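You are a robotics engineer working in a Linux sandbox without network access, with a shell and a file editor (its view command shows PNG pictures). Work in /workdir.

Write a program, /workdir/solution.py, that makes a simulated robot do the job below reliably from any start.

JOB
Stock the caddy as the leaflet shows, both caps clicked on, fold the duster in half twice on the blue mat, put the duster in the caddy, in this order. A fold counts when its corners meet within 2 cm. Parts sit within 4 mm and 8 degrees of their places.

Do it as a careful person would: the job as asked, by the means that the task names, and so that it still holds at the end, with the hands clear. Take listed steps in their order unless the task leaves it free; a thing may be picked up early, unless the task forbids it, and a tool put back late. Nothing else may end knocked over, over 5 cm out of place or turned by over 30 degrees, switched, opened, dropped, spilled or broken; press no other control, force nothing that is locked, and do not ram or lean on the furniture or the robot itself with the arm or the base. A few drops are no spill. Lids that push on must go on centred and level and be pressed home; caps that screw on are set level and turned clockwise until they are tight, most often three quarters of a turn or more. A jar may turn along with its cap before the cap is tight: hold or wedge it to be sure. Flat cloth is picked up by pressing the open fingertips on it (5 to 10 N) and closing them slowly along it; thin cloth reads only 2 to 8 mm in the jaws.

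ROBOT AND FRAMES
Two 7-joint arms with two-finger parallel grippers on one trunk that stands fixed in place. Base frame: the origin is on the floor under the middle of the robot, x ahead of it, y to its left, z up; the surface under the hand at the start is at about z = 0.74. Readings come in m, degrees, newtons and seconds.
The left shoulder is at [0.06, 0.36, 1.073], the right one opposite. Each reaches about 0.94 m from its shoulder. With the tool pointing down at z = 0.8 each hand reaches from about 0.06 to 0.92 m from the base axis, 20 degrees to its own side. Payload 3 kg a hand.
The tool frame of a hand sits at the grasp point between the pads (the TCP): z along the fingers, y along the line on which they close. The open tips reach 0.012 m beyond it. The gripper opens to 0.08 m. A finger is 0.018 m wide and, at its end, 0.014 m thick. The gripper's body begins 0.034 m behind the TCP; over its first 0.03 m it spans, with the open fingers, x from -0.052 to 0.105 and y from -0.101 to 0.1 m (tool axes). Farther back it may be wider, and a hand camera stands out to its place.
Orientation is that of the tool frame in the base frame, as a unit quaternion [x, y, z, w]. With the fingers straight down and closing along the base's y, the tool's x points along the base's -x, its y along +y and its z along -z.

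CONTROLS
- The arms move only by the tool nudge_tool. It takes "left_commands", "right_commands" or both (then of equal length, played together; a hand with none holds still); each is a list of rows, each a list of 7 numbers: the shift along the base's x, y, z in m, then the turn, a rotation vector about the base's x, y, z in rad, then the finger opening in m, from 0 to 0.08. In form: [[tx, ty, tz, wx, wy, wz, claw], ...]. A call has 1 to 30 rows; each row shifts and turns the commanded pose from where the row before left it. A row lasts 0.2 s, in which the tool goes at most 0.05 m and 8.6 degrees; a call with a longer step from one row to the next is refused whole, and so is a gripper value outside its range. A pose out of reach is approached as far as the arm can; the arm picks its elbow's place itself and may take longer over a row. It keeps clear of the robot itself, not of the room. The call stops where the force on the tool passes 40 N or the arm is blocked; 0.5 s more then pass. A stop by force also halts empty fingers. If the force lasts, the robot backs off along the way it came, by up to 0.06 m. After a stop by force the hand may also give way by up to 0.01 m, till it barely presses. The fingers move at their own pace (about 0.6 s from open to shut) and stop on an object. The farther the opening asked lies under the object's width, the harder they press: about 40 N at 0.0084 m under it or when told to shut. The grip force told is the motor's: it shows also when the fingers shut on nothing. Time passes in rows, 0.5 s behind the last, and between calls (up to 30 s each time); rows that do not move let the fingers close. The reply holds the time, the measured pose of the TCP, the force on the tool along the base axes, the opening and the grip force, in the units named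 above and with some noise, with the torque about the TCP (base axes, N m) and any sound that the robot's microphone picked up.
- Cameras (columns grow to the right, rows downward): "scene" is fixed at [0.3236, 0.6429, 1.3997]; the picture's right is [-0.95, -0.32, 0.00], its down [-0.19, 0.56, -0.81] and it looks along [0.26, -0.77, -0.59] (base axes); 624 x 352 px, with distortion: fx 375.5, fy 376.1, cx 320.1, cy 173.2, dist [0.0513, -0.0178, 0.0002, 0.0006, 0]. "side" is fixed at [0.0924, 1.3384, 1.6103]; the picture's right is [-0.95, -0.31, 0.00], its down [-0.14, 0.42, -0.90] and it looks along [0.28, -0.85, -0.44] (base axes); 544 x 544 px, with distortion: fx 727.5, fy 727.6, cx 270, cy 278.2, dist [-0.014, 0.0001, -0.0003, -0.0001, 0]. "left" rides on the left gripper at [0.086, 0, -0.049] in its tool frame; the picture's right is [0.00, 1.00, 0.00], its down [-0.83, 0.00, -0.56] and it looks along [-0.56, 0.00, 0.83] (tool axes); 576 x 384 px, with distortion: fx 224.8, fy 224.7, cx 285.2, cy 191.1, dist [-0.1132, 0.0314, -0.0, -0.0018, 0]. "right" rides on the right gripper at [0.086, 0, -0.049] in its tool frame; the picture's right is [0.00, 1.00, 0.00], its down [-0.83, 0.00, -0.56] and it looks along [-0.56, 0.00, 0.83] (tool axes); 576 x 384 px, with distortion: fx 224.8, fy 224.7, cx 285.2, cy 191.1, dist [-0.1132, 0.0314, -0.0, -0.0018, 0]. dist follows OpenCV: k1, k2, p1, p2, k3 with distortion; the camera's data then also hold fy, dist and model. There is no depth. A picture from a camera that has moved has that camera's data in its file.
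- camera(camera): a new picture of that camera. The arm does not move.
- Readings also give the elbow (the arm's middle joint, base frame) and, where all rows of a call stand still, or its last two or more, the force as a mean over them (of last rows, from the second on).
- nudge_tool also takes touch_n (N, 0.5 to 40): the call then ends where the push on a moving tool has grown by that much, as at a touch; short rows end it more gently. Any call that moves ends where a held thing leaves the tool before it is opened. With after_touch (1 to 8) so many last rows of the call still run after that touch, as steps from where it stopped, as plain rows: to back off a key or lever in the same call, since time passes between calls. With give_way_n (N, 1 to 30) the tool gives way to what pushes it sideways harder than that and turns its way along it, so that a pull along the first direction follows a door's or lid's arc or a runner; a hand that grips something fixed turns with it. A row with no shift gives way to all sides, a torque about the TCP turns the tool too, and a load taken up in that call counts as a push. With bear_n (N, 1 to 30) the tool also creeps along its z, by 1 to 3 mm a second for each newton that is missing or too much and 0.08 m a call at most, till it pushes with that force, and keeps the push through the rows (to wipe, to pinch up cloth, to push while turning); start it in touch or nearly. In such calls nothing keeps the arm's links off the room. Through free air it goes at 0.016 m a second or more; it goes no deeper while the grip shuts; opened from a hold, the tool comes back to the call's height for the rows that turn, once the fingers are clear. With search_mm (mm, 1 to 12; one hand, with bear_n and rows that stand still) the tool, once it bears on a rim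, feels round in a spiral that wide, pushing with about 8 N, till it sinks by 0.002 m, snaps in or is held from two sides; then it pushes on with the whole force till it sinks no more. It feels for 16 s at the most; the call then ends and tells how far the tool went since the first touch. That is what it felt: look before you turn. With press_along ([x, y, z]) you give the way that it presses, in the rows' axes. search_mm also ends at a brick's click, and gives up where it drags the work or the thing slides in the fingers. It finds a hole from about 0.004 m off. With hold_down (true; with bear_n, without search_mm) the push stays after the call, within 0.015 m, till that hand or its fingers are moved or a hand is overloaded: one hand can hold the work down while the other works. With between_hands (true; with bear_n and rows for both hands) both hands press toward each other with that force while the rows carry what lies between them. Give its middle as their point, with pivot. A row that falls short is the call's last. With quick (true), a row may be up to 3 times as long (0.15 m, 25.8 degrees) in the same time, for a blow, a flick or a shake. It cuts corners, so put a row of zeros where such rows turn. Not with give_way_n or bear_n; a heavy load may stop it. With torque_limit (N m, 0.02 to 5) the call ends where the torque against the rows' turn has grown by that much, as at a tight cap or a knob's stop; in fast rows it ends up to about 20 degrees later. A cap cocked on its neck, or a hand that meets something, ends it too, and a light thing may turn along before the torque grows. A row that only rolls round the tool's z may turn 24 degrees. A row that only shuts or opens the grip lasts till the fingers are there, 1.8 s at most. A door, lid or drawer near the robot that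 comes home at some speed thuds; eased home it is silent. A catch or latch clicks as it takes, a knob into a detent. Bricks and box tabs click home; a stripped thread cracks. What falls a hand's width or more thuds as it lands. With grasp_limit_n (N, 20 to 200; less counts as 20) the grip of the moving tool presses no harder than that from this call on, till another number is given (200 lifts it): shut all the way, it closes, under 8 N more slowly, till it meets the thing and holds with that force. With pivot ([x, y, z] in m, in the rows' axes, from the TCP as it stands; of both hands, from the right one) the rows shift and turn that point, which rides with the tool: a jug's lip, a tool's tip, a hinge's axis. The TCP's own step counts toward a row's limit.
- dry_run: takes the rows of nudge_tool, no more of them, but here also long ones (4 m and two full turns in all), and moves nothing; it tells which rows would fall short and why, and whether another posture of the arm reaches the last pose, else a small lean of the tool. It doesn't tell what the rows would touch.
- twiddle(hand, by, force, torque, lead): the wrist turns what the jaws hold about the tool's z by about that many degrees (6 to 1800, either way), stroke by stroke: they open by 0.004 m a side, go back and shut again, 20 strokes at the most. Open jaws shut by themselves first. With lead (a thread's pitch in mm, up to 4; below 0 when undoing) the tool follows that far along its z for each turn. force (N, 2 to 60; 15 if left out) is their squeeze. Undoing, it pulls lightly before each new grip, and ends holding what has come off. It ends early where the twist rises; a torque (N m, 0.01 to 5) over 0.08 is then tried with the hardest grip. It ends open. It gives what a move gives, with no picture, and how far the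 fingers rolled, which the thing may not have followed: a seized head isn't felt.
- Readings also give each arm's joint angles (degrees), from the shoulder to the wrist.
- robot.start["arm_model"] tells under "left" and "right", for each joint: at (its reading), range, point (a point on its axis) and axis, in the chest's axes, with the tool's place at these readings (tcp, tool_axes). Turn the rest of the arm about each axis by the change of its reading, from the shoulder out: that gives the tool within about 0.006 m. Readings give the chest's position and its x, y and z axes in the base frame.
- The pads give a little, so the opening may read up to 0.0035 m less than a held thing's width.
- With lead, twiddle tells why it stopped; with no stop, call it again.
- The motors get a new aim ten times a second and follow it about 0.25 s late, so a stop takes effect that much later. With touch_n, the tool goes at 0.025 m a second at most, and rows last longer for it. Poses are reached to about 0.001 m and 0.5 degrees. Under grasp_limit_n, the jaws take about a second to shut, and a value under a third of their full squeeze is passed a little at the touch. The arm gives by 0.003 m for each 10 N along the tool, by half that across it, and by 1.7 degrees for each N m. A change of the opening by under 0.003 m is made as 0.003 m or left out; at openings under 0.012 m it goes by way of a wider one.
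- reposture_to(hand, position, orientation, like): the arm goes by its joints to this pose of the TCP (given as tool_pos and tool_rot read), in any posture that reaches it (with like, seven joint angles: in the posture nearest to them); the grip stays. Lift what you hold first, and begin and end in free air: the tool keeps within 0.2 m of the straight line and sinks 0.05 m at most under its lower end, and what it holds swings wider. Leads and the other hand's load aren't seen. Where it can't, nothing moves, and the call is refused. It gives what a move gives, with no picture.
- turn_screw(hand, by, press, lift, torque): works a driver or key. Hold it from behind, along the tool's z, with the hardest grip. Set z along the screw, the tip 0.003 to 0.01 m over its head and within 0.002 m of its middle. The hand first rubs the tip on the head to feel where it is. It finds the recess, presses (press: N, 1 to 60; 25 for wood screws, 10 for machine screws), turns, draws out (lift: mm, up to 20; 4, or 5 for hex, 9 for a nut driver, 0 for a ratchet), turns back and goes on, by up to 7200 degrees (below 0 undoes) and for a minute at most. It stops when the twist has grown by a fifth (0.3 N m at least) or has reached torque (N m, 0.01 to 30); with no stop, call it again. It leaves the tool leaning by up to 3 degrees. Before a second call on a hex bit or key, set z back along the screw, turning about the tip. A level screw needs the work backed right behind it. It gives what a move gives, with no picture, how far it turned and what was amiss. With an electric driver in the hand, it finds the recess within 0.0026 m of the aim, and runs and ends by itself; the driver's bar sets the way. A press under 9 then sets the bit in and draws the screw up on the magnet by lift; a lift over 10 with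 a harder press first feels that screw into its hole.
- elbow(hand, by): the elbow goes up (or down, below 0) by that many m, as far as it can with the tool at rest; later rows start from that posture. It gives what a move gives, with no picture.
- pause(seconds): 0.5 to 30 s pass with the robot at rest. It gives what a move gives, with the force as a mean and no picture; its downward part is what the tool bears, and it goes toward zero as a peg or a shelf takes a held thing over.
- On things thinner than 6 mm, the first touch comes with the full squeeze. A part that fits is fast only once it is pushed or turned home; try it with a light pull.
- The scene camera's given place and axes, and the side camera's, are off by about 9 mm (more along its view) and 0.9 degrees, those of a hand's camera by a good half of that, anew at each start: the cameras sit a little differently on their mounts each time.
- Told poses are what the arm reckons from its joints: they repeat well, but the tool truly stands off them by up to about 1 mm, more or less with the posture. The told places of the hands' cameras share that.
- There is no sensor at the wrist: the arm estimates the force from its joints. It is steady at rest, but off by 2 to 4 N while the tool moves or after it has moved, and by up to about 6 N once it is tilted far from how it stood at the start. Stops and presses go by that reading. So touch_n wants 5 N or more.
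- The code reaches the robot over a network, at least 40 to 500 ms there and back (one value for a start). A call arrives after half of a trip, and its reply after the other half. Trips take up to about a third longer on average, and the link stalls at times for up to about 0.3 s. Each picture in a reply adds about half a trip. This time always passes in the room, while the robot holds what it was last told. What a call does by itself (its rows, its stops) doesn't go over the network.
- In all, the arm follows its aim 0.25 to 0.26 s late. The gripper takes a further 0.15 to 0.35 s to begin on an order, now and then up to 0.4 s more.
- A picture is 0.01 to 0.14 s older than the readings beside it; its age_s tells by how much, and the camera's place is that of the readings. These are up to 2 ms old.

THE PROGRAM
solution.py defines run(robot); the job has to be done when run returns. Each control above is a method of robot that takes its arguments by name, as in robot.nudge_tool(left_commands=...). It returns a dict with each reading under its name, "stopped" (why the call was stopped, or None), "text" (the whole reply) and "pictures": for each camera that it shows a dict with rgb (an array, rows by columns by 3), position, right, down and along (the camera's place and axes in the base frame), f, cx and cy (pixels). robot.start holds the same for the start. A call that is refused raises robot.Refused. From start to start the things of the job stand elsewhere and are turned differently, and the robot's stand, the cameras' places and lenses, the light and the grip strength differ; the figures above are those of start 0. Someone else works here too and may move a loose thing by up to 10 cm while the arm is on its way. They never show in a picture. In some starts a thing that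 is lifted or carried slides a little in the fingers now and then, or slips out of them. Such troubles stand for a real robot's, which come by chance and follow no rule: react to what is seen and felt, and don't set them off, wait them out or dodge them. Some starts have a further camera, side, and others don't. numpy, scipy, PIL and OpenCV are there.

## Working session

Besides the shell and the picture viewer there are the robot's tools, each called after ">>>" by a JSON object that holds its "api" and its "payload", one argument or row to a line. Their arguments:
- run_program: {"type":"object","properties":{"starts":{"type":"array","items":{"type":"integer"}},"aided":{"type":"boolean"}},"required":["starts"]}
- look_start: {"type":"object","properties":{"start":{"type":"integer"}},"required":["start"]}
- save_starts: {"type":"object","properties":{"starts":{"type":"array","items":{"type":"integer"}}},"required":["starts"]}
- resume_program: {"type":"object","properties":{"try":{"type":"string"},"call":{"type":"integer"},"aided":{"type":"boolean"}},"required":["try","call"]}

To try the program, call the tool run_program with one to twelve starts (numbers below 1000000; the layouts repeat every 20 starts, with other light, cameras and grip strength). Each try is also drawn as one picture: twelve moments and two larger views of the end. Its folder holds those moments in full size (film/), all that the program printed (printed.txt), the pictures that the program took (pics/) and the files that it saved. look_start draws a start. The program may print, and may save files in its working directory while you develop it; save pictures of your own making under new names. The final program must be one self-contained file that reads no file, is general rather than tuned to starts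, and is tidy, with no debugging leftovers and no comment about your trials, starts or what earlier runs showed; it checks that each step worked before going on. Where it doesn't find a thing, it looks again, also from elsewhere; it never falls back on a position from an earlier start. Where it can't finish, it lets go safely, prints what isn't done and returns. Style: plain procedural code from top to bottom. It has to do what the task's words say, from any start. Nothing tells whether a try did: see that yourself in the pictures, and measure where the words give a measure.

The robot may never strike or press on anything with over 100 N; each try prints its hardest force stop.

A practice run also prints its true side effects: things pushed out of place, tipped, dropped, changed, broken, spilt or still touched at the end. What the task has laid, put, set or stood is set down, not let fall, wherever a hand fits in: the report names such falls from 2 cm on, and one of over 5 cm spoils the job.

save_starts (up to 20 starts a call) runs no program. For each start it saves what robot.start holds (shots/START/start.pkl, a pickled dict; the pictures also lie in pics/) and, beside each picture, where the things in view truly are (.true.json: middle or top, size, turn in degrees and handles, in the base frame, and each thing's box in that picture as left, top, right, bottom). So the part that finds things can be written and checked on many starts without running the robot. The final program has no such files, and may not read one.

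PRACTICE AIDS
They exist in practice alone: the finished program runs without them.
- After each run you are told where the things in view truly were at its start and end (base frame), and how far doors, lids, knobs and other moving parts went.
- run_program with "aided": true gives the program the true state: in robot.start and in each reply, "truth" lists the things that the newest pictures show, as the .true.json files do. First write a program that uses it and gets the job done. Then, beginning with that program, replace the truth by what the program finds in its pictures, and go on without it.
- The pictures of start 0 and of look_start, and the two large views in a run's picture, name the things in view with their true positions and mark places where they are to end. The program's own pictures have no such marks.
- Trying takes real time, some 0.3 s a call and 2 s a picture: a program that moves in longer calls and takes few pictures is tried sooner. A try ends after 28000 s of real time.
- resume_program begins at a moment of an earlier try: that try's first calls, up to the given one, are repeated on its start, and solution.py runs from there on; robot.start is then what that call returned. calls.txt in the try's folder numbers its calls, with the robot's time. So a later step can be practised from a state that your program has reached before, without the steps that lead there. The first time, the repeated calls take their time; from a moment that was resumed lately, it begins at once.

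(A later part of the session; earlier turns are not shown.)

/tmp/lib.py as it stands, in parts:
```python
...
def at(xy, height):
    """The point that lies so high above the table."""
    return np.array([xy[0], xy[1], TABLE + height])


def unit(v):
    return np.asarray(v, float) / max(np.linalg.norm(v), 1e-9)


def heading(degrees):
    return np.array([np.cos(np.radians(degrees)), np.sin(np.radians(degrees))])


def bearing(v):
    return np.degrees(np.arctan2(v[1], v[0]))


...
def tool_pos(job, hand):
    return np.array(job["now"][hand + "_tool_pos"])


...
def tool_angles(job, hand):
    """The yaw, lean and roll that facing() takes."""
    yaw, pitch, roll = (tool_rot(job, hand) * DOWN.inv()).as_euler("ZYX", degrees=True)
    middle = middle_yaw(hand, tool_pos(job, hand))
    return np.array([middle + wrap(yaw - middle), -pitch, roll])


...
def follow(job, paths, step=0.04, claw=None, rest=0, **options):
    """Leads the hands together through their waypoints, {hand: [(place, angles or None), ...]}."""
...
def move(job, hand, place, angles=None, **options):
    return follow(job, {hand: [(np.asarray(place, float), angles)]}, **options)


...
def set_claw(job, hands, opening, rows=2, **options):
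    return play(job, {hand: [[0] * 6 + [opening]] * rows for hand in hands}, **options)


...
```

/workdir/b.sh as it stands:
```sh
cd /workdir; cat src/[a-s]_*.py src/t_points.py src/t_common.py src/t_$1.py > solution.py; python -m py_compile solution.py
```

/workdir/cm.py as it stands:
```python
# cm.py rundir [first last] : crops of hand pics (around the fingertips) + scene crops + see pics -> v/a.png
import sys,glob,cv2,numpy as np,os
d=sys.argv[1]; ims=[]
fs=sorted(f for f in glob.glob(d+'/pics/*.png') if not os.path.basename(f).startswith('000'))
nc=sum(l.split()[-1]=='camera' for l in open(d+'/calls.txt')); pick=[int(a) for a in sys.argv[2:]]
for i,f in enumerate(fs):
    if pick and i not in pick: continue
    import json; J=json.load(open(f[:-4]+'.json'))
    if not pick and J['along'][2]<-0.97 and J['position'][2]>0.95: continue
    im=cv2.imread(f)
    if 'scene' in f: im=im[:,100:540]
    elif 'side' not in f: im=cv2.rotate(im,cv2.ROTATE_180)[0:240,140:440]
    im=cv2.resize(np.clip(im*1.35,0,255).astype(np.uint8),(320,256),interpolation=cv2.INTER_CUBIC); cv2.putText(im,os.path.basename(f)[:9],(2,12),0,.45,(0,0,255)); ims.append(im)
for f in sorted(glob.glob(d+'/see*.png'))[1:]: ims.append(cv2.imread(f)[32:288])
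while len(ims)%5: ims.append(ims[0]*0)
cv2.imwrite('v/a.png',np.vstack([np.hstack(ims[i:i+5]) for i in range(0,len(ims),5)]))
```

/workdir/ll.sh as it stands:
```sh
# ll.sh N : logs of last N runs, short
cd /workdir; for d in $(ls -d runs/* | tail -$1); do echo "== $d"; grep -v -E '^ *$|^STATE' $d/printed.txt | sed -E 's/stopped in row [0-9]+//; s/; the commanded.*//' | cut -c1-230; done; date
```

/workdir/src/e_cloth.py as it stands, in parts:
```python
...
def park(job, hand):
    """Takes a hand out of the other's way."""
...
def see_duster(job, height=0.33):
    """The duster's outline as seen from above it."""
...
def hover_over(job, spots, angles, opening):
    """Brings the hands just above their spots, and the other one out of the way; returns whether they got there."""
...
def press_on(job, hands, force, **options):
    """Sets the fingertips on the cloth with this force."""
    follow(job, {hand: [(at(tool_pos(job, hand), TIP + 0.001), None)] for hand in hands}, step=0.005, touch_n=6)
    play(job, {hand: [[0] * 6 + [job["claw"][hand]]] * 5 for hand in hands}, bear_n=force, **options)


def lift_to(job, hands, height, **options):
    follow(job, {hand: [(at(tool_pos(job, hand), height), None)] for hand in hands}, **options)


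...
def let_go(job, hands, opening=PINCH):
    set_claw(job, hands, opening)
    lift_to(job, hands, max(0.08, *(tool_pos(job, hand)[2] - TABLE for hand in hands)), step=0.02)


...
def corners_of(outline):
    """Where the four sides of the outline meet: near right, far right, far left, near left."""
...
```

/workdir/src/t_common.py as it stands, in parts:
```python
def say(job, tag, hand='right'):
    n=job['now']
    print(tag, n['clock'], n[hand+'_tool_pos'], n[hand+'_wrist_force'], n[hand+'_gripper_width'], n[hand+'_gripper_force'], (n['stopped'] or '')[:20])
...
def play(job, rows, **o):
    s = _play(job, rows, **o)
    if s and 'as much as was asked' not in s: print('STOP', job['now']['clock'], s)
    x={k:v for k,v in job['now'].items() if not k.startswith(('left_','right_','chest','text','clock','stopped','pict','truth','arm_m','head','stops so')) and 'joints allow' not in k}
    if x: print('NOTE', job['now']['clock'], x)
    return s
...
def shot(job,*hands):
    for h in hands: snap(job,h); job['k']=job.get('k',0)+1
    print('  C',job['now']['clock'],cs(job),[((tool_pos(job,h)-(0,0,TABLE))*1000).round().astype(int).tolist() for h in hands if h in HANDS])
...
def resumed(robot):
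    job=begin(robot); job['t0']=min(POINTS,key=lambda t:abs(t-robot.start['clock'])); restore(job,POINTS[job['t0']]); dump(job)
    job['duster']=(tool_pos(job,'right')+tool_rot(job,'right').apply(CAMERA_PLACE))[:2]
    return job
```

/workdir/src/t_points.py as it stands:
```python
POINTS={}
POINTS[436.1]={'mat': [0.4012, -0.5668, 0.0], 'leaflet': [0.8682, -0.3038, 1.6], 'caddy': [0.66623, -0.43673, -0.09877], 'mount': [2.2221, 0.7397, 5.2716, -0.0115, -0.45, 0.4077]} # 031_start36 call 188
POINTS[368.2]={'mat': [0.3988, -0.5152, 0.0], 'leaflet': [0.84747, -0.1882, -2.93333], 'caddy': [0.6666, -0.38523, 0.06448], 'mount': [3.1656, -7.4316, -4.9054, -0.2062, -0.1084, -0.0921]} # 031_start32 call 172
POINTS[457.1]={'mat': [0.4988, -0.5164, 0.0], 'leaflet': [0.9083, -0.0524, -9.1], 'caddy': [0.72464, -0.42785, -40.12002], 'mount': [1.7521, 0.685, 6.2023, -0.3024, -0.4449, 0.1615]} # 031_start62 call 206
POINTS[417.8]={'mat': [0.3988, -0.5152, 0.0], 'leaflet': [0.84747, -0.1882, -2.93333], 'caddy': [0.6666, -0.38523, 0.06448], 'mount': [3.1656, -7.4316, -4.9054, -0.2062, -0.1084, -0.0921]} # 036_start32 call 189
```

```bash
cd /workdir && sh ll.sh 1; python cm.py $(ls -d runs/* | tail -1)
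```

```text
== runs/038_start32
SEE 1 419.2 0.5 0.756 (493 -111 16) (496 -109 12) (500 163 7) (498 159 15) Q [[489 -115] [626 -118] [626 160] [490 162]] [137. 278. 135. 278.] [3, 4]
  C 441.1 (508 -98 17) (509 -97 13) (511 157 9) (510 141 15) [[597, 21, 14]]
shut 441.1 [0.5968, 0.0211, 0.7543] [-0.5, -2.5, 10.2] 0.0056 3.3 
  C 443.4 (509 -76 16) (510 -75 12) (520 143 9) (516 127 10) [[596, 22, 66]]
  C 446.9 (512 12 39) (518 25 34) (556 47 4) (540 59 30) [[596, 21, 169]]
up 446.9 [0.5957, 0.0212, 0.9095] [-0.7, 0.7, 0.9] 0.003 24.2 
  C 449.6 (512 11 39) (517 25 34) (556 45 4) (541 58 30) [[595, 302, 160]]
  C 460.7 (513 -7 1) (517 1 1) (548 33 8) (522 9 20) [[594, -118, 29]]
SEE 2 471.1 0.28 0.778 (513 -7 1) (517 1 1) (548 33 7) (522 9 18) Q [[477 -127] [620 -148] [645 -2] [528 33]] [145. 148. 122. 168.] [8, 53, 44, 18, 9, 35]
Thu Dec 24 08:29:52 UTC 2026
```

View /workdir/v/a.png

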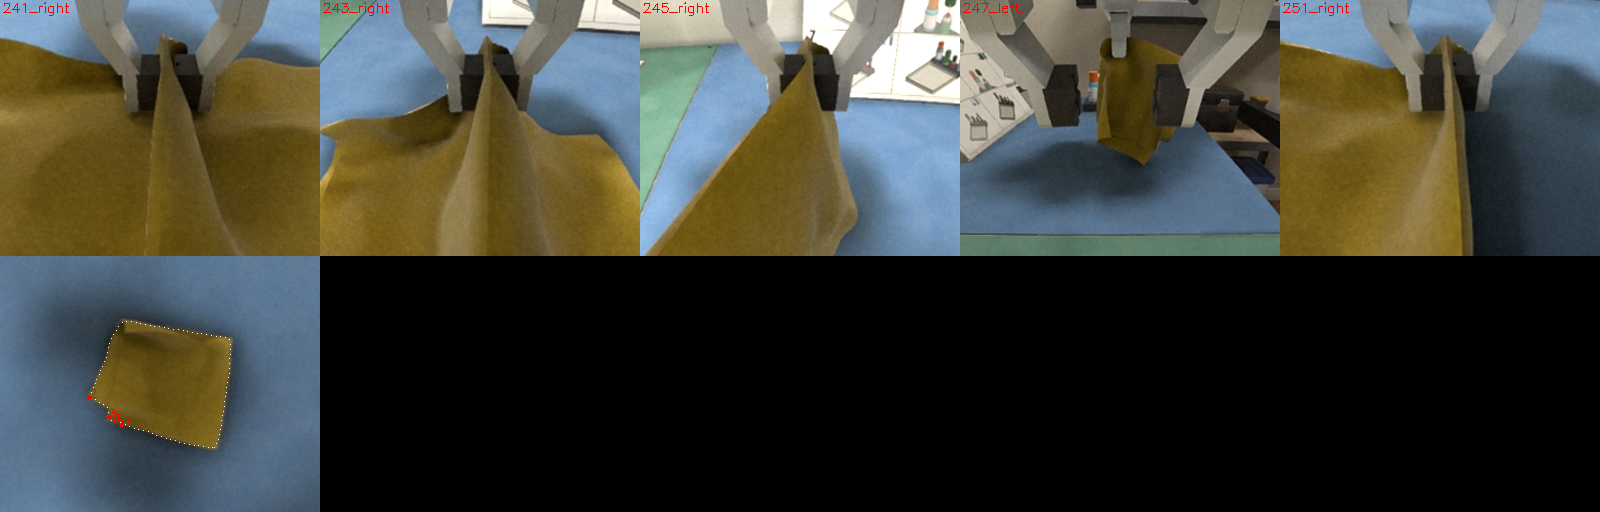

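```bash
cd /workdir && cat > src/t_x.py <<'E'

def tq(job,t): print(t,tool_angles(job,'right').round(2),tool_pos(job,'right')[2],job['now']['right_wrist_force'],job['now']['right_ft_torque'])
def run(robot):
    job = resumed(robot)
    c=corners_of(see_duster(job)); way=unit(c[3]-c[0]); yaw=bearing(way)-90; spot=c.mean(0)
    op=0.07; F=15
    hover_over(job,{'right':spot},{'right':np.array([yaw,0,0])},op); set_claw(job,['right'],op,rows=3); tq(job,'free')
    press_on(job,['right'],8); tq(job,'8')
    for r in (1,-2,1):
        play(job,{'right':[[0,0,0,np.radians(r),0,0,op]]+[[0]*6+[op]]*4},bear_n=8); tq(job,r)
    play(job,{'right':[[0]*6+[op]]*5},bear_n=F); tq(job,F)
    play(job,{'right':[[0]*6+[w] for w in np.linspace(op,0.049,4)[1:]]},bear_n=F,grasp_limit_n=200); shot(job,'right'); tq(job,'part')
    play(job,{'right':[[0]*6+[w] for w in np.linspace(.049,0.0,8)[1:]]},bear_n=F); shot(job,'right'); say(job,'shut')
    lift_to(job,['right'],0.16,step=0.01,rest=3); shot(job,'right'); say(job,'up')
    p=[(at(spot-k*way,h),None) for k,h in ((-0.12,0.16),(-0.12,0.135),(0.0,0.105),(0.07,0.075),(0.14,0.028))]
    follow(job,{'right':p},step=0.015); shot(job,'right')
    let_go(job,['right']); job['duster']=spot-0.08*way; see_duster(job)
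    print(' '*2500)
E
sh b.sh x
```

```text
(no output)
```

>>> {"api": "resume_program", "payload": {
  "try": "036_start32",
  "call": 189,
  "aided": true
}}

```text
start 32: the program ran to its end; ended at 471 s after 26 calls; force stops 0; side effects: none; picture: runs/039_start32/film.png
truly, at the start (base frame, m): screen spray middle [0.782, -0.19, 0.788], turned 114.0 degrees; swab tube middle [0.744, -0.261, 0.775], turned 0.0 degrees; dusting brush middle [0.618, -0.209, 0.777], turned -145.0 degrees; key cleaner middle [0.692, -0.209, 0.78], turned -97.0 degrees; spray cap middle [0.57, -0.254, 0.753], turned 174.0 degrees; tube cap middle [0.556, -0.19, 0.748], turned 156.0 degrees; duster middle [0.58, -0.037, 0.766], its own corners [[0.546, -0.063, 0.741], [0.614, -0.098, 0.741], [0.587, -0.128, 0.741], [0.601, 0.038, 0.741]], 16% lying open; blue mat top [0.747, -0.158, 0.74], turned -90.0 degrees; caddy top [0.542, -0.386, 0.744], turned -90.0 degrees; caddy middle [0.574, -0.386, 0.752], turned -90.0 degrees; postal box lid flap middle [0.602, 0.3, 0.741], turned to 0.0 degrees (shut 90.0, open 0.0); keyboard middle [0.29, -0.708, 1.044], turned 180.0 degrees; postal box left lid wing middle [0.714, 0.394, 0.741], turned to 0.0 degrees (shut 90.0, open 0.0); postal box lid middle [0.602, 0.397, 0.741], turned to 0.0 degrees (shut 90.0, open 0.0)
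truly, at the end (base frame, m): screen spray middle [0.667, -0.32, 0.792], turned 112.0 degrees; swab tube middle [0.667, -0.37, 0.779], turned 61.0 degrees; dusting brush middle [0.666, -0.415, 0.781], turned -15.0 degrees; key cleaner middle [0.666, -0.457, 0.784], turned -67.0 degrees; spray cap middle [0.667, -0.32, 0.831], turned -177.0 degrees; tube cap middle [0.667, -0.37, 0.815], turned -17.0 degrees; duster middle [0.557, -0.073, 0.746], its own corners [[0.491, -0.025, 0.742], [0.501, -0.014, 0.741], [0.505, 0.017, 0.748], [0.496, -0.009, 0.756]], 28% lying open; blue mat top [0.747, -0.158, 0.74], turned -90.0 degrees; caddy top [0.542, -0.386, 0.744], turned -90.0 degrees; postal box right lid wing middle [0.49, 0.394, 0.741], turned to 0.0 degrees (shut 90.0, open 0.0); postal box right back ear middle [0.48, 0.5, 0.741], turned to 0.0 degrees (shut 90.0, open 0.0); postal box lid middle [0.602, 0.397, 0.741], turned to 0.0 degrees (shut 90.0, open 0.0); postal box back wall middle [0.602, 0.499, 0.741], turned to -0.0 degrees (shut 90.0, open 0.0); postal box right side middle [0.48, 0.607, 0.741], turned to 0.0 degrees (shut 90.0, open 0.0); postal box lid flap middle [0.602, 0.3, 0.741], turned to 0.0 degrees (shut 90.0, open 0.0); postal box middle [0.602, 0.607, 0.741], turned 180.0 degrees
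truly, parts that move: postal box lid flap turns from 90 (shut) to 0 (open) degrees: 0 at the start, 0 to 0 on the way, 0 at the end; postal box left lid wing turns from 90 (shut) to 0 (open) degrees: 0 at the start, 0 to 0 on the way, 0 at the end; postal box lid turns from 90 (shut) to 0 (open) degrees: 0 at the start, 0 to 0 on the way, 0 at the end; postal box right lid wing turns from 90 (shut) to 0 (open) degrees: 0 at the start, 0 to 0 on the way, 0 at the end; postal box right back ear turns from 90 (shut) to 0 (open) degrees: 0 at the start, 0 to 0 on the way, 0 at the end; postal box back wall turns from 90 (shut) to 0 (open) degrees: -0 at the start, -0 to -0 on the way, -0 at the end; postal box right side turns from 90 (shut) to 0 (open) degrees: 0 at the start, 0 to 0 on the way, 0 at the end; postal box left back ear turns from 90 (shut) to 0 (open) degrees: 0 at the start, 0 to 0 on the way, 0 at the end
```

```bash
cd /workdir && sh ll.sh 1; python cm.py $(ls -d runs/* | tail -1)
```

```text
== runs/039_start32
SEE 1 419.2 0.5 0.756 (493 -111 16) (496 -109 12) (500 163 7) (498 159 15) Q [[490 -115] [626 -118] [626 160] [490 162]] [136. 278. 136. 278.] [3, 4]
free [-0.11 -0.11  0.34] 0.7797 [0.8, -0.2, 1.6] [-0.09, -0.03, 0.0]
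8 [-0.11 -0.11  0.23] 0.7547 [0.0, 1.6, 6.8] [-0.18, 0.09, -0.02]
1 [-0.23 -0.23  0.57] 0.7548 [-0.2, 0.8, 8.4] [-0.21, 0.08, -0.03]
-2 [ 0.23 -0.   -0.23] 0.7545 [-2.5, -1.6, 9.3] [0.17, -0.02, 0.09]
1 [ 0.34 -0.   -0.11] 0.7545 [-1.5, -1.1, 7.5] [0.05, -0.05, 0.08]
15 [ 0.34  0.11 -0.  ] 0.7543 [-2.0, -2.8, 13.8] [0.02, 0.01, 0.04]
  C 441.5 (496 -102 16) (498 -100 12) (503 155 9) (500 149 15) [[559, 23, 14]]
part [-0.    0.11  0.11] 0.7541 [-1.3, -0.4, 14.5] [-0.19, -0.09, 0.03]
  C 449.0 (496 -84 16) (499 -87 13) (503 147 9) (501 127 13) [[559, 21, 14]]
shut 449.0 [0.5592, 0.0213, 0.754] [-1.1, -3.8, 13.9] 0.0074 6.5 
  C 453.2 (501 -10 35) (504 6 31) (504 30 1) (498 41 30) [[557, 22, 153]]
up 453.2 [0.5573, 0.0225, 0.893] [0.7, 0.5, -0.7] 0.003 23.9 
  C 460.9 (491 -25 2) (501 -14 1) (505 17 8) (497 -10 18) [[559, -118, 29]]
SEE 2 471.2 0.28 0.77 (491 -25 2) (501 -14 1) (505 17 8) (496 -9 16) Q [[486 -147] [624 -143] [630 8] [496 18]] [138. 151. 134. 166.] [14, 44, 31, 16, 7, 27]
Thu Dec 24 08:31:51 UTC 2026
```

View /workdir/v/a.png

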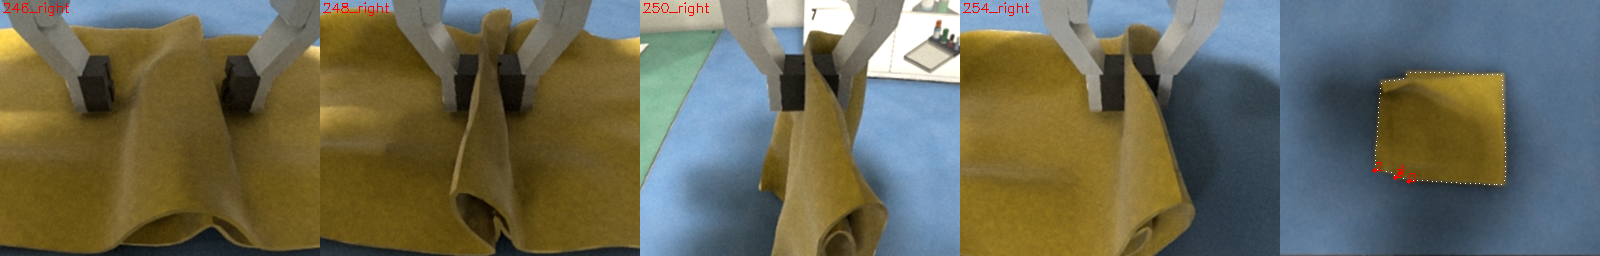

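```bash
cd /workdir
cat > src/t_x.py <<'E'

def run(robot):
    job = resumed(robot)
    c=corners_of(see_duster(job)); way=unit(c[3]-c[0]); yaw=bearing(way)-90; spot=c[1:3].mean(0)-0.008*heading(yaw)
    op=0.05; F=8
    hover_over(job,{'right':spot},{'right':np.array([yaw,0,0])},op)
    press_on(job,['right'],F)
    play(job,{'right':[[0]*6+[w] for w in np.linspace(op,0.0,8)[1:]]},bear_n=F,grasp_limit_n=200); shot(job,'right'); say(job,'shut')
    move(job,'right',at(spot-(0.01,0),0.07),(yaw,15),step=0.01,rest=2); shot(job,'right'); say(job,'up')
    move(job,'right',at(spot-(0.08,0),0.22),(yaw,30),step=0.01,rest=3); shot(job,'right'); say(job,'up')
    move(job,'left',at(spot+(-0.08,0.28),0.2),(-90,20),claw=0.08); shot(job,'left'); park(job,'left')
    spot=spot-(0.08,0)
    p=[(at(spot-k*way,h),(yaw,l)) for k,h,l in ((-0.16,0.22,30),(-0.16,0.19,30),(-0.02,0.16,30),(0.08,0.11,25),(0.16,0.032,20))]
    follow(job,{'right':p},step=0.015); shot(job,'right')
    let_go(job,['right']); job['duster']=spot-0.07*way; see_duster(job)
    print(' '*2500)
E
sh b.sh x
```

```text
(no output)
```

>>> {"api": "resume_program", "payload": {
  "try": "036_start32",
  "call": 189,
  "aided": true
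}}

```text
start 32: the program ran to its end; ended at 471 s after 25 calls; force stops 0; side effects: none; picture: runs/040_start32/film.png
truly, at the start (base frame, m): screen spray middle [0.782, -0.19, 0.788], turned 114.0 degrees; swab tube middle [0.744, -0.261, 0.775], turned 0.0 degrees; dusting brush middle [0.618, -0.209, 0.777], turned -145.0 degrees; key cleaner middle [0.692, -0.209, 0.78], turned -97.0 degrees; spray cap middle [0.57, -0.254, 0.753], turned 174.0 degrees; tube cap middle [0.556, -0.19, 0.748], turned 156.0 degrees; duster middle [0.58, -0.037, 0.766], its own corners [[0.546, -0.063, 0.741], [0.614, -0.098, 0.741], [0.587, -0.128, 0.741], [0.601, 0.038, 0.741]], 16% lying open; blue mat top [0.747, -0.158, 0.74], turned -90.0 degrees; caddy top [0.542, -0.386, 0.744], turned -90.0 degrees; caddy middle [0.574, -0.386, 0.752], turned -90.0 degrees; postal box lid flap middle [0.602, 0.3, 0.741], turned to 0.0 degrees (shut 90.0, open 0.0); keyboard middle [0.29, -0.708, 1.044], turned 180.0 degrees; postal box left lid wing middle [0.714, 0.394, 0.741], turned to 0.0 degrees (shut 90.0, open 0.0); postal box lid middle [0.602, 0.397, 0.741], turned to 0.0 degrees (shut 90.0, open 0.0)
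truly, at the end (base frame, m): screen spray middle [0.667, -0.32, 0.792], turned 112.0 degrees; swab tube middle [0.667, -0.37, 0.779], turned 61.0 degrees; dusting brush middle [0.666, -0.415, 0.781], turned -15.0 degrees; key cleaner middle [0.666, -0.457, 0.784], turned -67.0 degrees; spray cap middle [0.667, -0.32, 0.831], turned -177.0 degrees; tube cap middle [0.667, -0.37, 0.815], turned -17.0 degrees; duster middle [0.519, -0.068, 0.748], its own corners [[0.508, 0.013, 0.741], [0.518, 0.008, 0.741], [0.508, 0.026, 0.751], [0.489, 0.018, 0.755]], 27% lying open; blue mat top [0.747, -0.158, 0.74], turned -90.0 degrees; caddy top [0.542, -0.386, 0.744], turned -90.0 degrees; postal box right lid wing middle [0.49, 0.394, 0.741], turned to 0.0 degrees (shut 90.0, open 0.0); postal box right back ear middle [0.48, 0.5, 0.741], turned to 0.0 degrees (shut 90.0, open 0.0); postal box lid middle [0.602, 0.397, 0.741], turned to 0.0 degrees (shut 90.0, open 0.0); postal box back wall middle [0.602, 0.499, 0.741], turned to -0.0 degrees (shut 90.0, open 0.0); postal box right side middle [0.48, 0.607, 0.741], turned to 0.0 degrees (shut 90.0, open 0.0); postal box lid flap middle [0.602, 0.3, 0.741], turned to 0.0 degrees (shut 90.0, open 0.0); postal box middle [0.602, 0.607, 0.741], turned 180.0 degrees
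truly, parts that move: postal box lid flap turns from 90 (shut) to 0 (open) degrees: 0 at the start, 0 to 0 on the way, 0 at the end; postal box left lid wing turns from 90 (shut) to 0 (open) degrees: 0 at the start, 0 to 0 on the way, 0 at the end; postal box lid turns from 90 (shut) to 0 (open) degrees: 0 at the start, 0 to 0 on the way, 0 at the end; postal box right lid wing turns from 90 (shut) to 0 (open) degrees: 0 at the start, 0 to 0 on the way, 0 at the end; postal box right back ear turns from 90 (shut) to 0 (open) degrees: 0 at the start, 0 to 0 on the way, 0 at the end; postal box back wall turns from 90 (shut) to 0 (open) degrees: -0 at the start, -0 to -0 on the way, -0 at the end; postal box right side turns from 90 (shut) to 0 (open) degrees: 0 at the start, 0 to 0 on the way, 0 at the end; postal box left back ear turns from 90 (shut) to 0 (open) degrees: 0 at the start, 0 to 0 on the way, 0 at the end
```

```bash
cd /workdir && sh ll.sh 1; python cm.py $(ls -d runs/* | tail -1)
```

```text
== runs/040_start32
SEE 1 419.2 0.5 0.756 (493 -111 16) (496 -109 12) (500 163 7) (498 159 15) Q [[489 -115] [626 -118] [626 160] [490 162]] [137. 278. 135. 278.] [3, 4]
  C 437.4 (508 -109 16) (508 -107 13) (513 161 8) (513 156 16) [[619, 22, 14]]
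shut 437.4 [0.6187, 0.0221, 0.7541] [1.5, 0.2, 7.3] 0.0034 22.0 
  C 439.6 (516 -103 16) (515 -102 14) (525 155 8) (524 150 16) [[607, 21, 67]]
up 439.6 [0.6067, 0.0209, 0.8067] [-1.7, -0.7, 0.1] 0.0034 22.0 
  C 444.3 (522 15 41) (526 19 36) (519 51 37) (507 58 43) [[537, 21, 220]]
up 444.3 [0.537, 0.0208, 0.9596] [0.5, -2.4, -1.3] 0.0034 21.2 
  C 446.0 (521 16 41) (525 20 36) (518 54 38) (506 59 44) [[538, 301, 201]]
  C 457.8 (508 13 1) (518 8 1) (507 26 11) (489 19 15) [[536, -138, 31]]
SEE 2 470.5 0.27 0.773 (508 13 1) (518 8 1) (508 26 11) (489 18 15) Q [[422 -91] [538 -169] [612 -47] [499 33]] [140. 144. 139. 147.] [11, 13, 20, 19, 30, 20]
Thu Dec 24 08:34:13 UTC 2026
```

View /workdir/v/a.png

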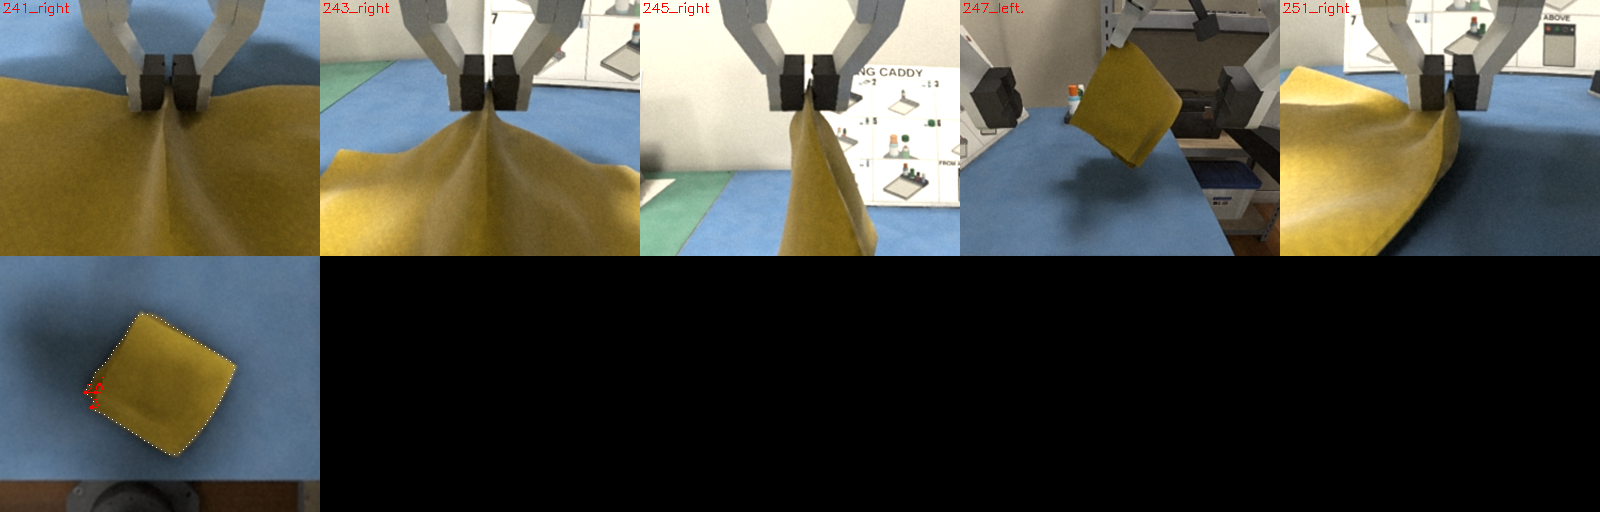

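```bash
cd /workdir
cat > src/t_x.py <<'E'

def run(robot):
    job = resumed(robot)
    c=corners_of(see_duster(job)); way=unit(c[3]-c[0]); yaw=bearing(way)-90; spot=c[1:3].mean(0)-0.008*heading(yaw)+0.003*way
    op=0.05; F=8
    hover_over(job,{'right':spot},{'right':np.array([yaw,-25,0])},op)
    press_on(job,['right'],F)
    play(job,{'right':[[0]*6+[w] for w in np.linspace(op,0.0,8)[1:]]},bear_n=F,grasp_limit_n=200); shot(job,'right'); say(job,'shut')
    move(job,'right',at(spot-(0.01,0),0.07),(yaw,-5),step=0.01,rest=2); shot(job,'right'); say(job,'up')
    move(job,'right',at(spot-(0.08,0),0.22),(yaw,20),step=0.01,rest=3)
    move(job,'left',at(spot+(-0.08,0.28),0.2),(-90,20),claw=0.08); shot(job,'left')
    for l in (35,50,35):
        move(job,'right',at(spot-(0.08,0),0.22),(yaw,l),step=0.01,rest=4); shot(job,'left')
    park(job,'left')
    spot=spot-(0.08,0)
    p=[(at(spot-k*way,h),(yaw,l)) for k,h,l in ((-0.16,0.22,35),(-0.16,0.19,35),(-0.02,0.16,35),(0.08,0.11,30),(0.16,0.032,20))]
    follow(job,{'right':p},step=0.015); shot(job,'right')
    let_go(job,['right']); job['duster']=spot-0.07*way; see_duster(job)
    print(' '*2500)
E
sh b.sh x
```

```text
(no output)
```

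>>> {"api": "resume_program", "payload": {
  "try": "036_start32",
  "call": 189,
  "aided": true
}}

```text
start 32: the program ran to its end; ended at 471 s after 28 calls; force stops 0; side effects: none; picture: runs/041_start32/film.png
truly, at the start (base frame, m): screen spray middle [0.782, -0.19, 0.788], turned 114.0 degrees; swab tube middle [0.744, -0.261, 0.775], turned 0.0 degrees; dusting brush middle [0.618, -0.209, 0.777], turned -145.0 degrees; key cleaner middle [0.692, -0.209, 0.78], turned -97.0 degrees; spray cap middle [0.57, -0.254, 0.753], turned 174.0 degrees; tube cap middle [0.556, -0.19, 0.748], turned 156.0 degrees; duster middle [0.58, -0.037, 0.766], its own corners [[0.546, -0.063, 0.741], [0.614, -0.098, 0.741], [0.587, -0.128, 0.741], [0.601, 0.038, 0.741]], 16% lying open; blue mat top [0.747, -0.158, 0.74], turned -90.0 degrees; caddy top [0.542, -0.386, 0.744], turned -90.0 degrees; caddy middle [0.574, -0.386, 0.752], turned -90.0 degrees; postal box lid flap middle [0.602, 0.3, 0.741], turned to 0.0 degrees (shut 90.0, open 0.0); keyboard middle [0.29, -0.708, 1.044], turned 180.0 degrees; postal box left lid wing middle [0.714, 0.394, 0.741], turned to 0.0 degrees (shut 90.0, open 0.0); postal box lid middle [0.602, 0.397, 0.741], turned to 0.0 degrees (shut 90.0, open 0.0)
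truly, at the end (base frame, m): screen spray middle [0.667, -0.32, 0.792], turned 112.0 degrees; swab tube middle [0.667, -0.37, 0.779], turned 61.0 degrees; dusting brush middle [0.666, -0.415, 0.781], turned -15.0 degrees; key cleaner middle [0.666, -0.457, 0.784], turned -67.0 degrees; spray cap middle [0.667, -0.32, 0.831], turned -177.0 degrees; tube cap middle [0.667, -0.37, 0.815], turned -17.0 degrees; duster middle [0.535, -0.065, 0.748], its own corners [[0.54, 0.013, 0.744], [0.546, 0.009, 0.741], [0.541, 0.029, 0.755], [0.517, 0.023, 0.759]], 26% lying open; blue mat top [0.747, -0.158, 0.74], turned -90.0 degrees; caddy top [0.542, -0.386, 0.744], turned -90.0 degrees; postal box right lid wing middle [0.49, 0.394, 0.741], turned to 0.0 degrees (shut 90.0, open 0.0); postal box right back ear middle [0.48, 0.5, 0.741], turned to 0.0 degrees (shut 90.0, open 0.0); postal box lid middle [0.602, 0.397, 0.741], turned to 0.0 degrees (shut 90.0, open 0.0); postal box back wall middle [0.602, 0.499, 0.741], turned to -0.0 degrees (shut 90.0, open 0.0); postal box right side middle [0.48, 0.607, 0.741], turned to 0.0 degrees (shut 90.0, open 0.0); postal box lid flap middle [0.602, 0.3, 0.741], turned to 0.0 degrees (shut 90.0, open 0.0); postal box middle [0.602, 0.607, 0.741], turned 180.0 degrees
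truly, parts that move: postal box lid flap turns from 90 (shut) to 0 (open) degrees: 0 at the start, 0 to 0 on the way, 0 at the end; postal box left lid wing turns from 90 (shut) to 0 (open) degrees: 0 at the start, 0 to 0 on the way, 0 at the end; postal box lid turns from 90 (shut) to 0 (open) degrees: 0 at the start, 0 to 0 on the way, 0 at the end; postal box right lid wing turns from 90 (shut) to 0 (open) degrees: 0 at the start, 0 to 0 on the way, 0 at the end; postal box right back ear turns from 90 (shut) to 0 (open) degrees: 0 at the start, 0 to 0 on the way, 0 at the end; postal box back wall turns from 90 (shut) to 0 (open) degrees: -0 at the start, -0 to -0 on the way, -0 at the end; postal box right side turns from 90 (shut) to 0 (open) degrees: 0 at the start, 0 to 0 on the way, 0 at the end; postal box left back ear turns from 90 (shut) to 0 (open) degrees: 0 at the start, 0 to 0 on the way, 0 at the end
```

```bash
cd /workdir && sh ll.sh 1; python cm.py $(ls -d runs/* | tail -1)
```

```text
== runs/041_start32
SEE 1 419.2 0.5 0.756 (493 -111 16) (496 -109 12) (500 163 7) (498 159 15) Q [[490 -115] [626 -118] [626 160] [490 162]] [136. 278. 136. 278.] [3, 4]
  C 434.5 (509 -108 16) (509 -107 13) (514 161 9) (516 156 17) [[617, 26, 16]]
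shut 434.5 [0.6173, 0.0256, 0.7564] [1.0, 0.7, 9.2] 0.003 22.8 
  C 436.7 (517 -103 17) (517 -102 14) (521 157 8) (522 151 16) [[607, 23, 67]]
up 436.7 [0.607, 0.0234, 0.8072] [-1.9, -0.2, 0.0] 0.003 22.4 
  C 442.9 (529 14 39) (531 20 33) (525 44 30) (511 48 37) [[538, 304, 200]]
  C 444.8 (557 20 39) (561 24 36) (561 49 32) (545 54 37) [[538, 304, 200]]
  C 446.7 (569 23 40) (575 28 40) (585 51 38) (569 65 41) [[538, 304, 200]]
  C 448.5 (541 22 37) (554 26 35) (553 51 31) (536 56 35) [[538, 304, 200]]
  C 460.5 (540 13 5) (546 9 1) (541 29 15) (517 23 18) [[537, -136, 32]]
SEE 2 471.3 0.26 0.771 (540 13 4) (546 9 1) (541 29 15) (517 23 19) Q [[436 -74] [542 -169] [626 -56] [533 42]] [142. 141. 135. 151.] [7, 16, 20, 25, 32, 24]
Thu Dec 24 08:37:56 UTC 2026
```

View /workdir/v/a.png

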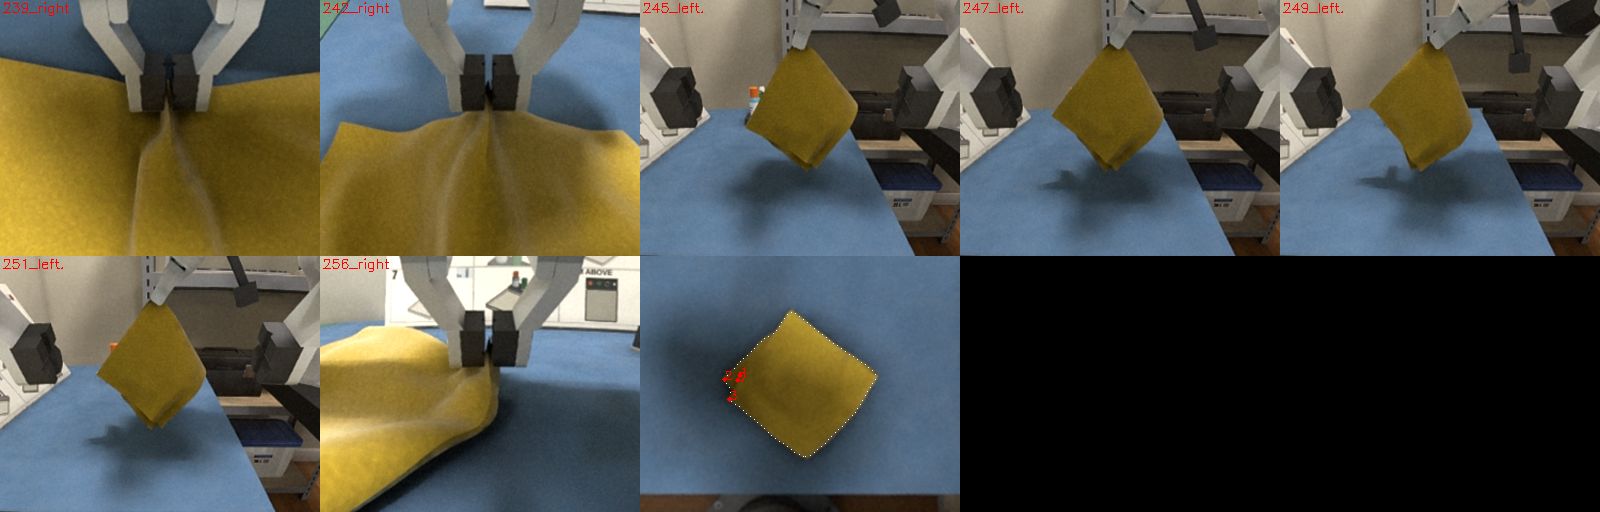

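```bash
cd /workdir && ls && wc -l src/*
```

```text
__pycache__
b.sh
cm.py
dev.py
ed.py
l.sh
ll.sh
mont.py
pics
pm.py
prof.py
pt.py
rs.py
runs
shots
sm.py
solution.py
src
src_bak1
start0
t1.py
t2.py
t3.py
t4.py
t5.py
t6.py
t7.py
t8.py
v
  138 src/a_motion.py
  182 src/b_vision.py
  268 src/c_things.py
  383 src/d_stock.py
  373 src/e_cloth.py
  137 src/f_fold.py
   11 src/t_all.py
    8 src/t_cloth.py
   79 src/t_common.py
   12 src/t_elbow.py
    9 src/t_fold.py
    5 src/t_points.py
   10 src/t_stock.py
   19 src/t_x.py
 1634 total
```

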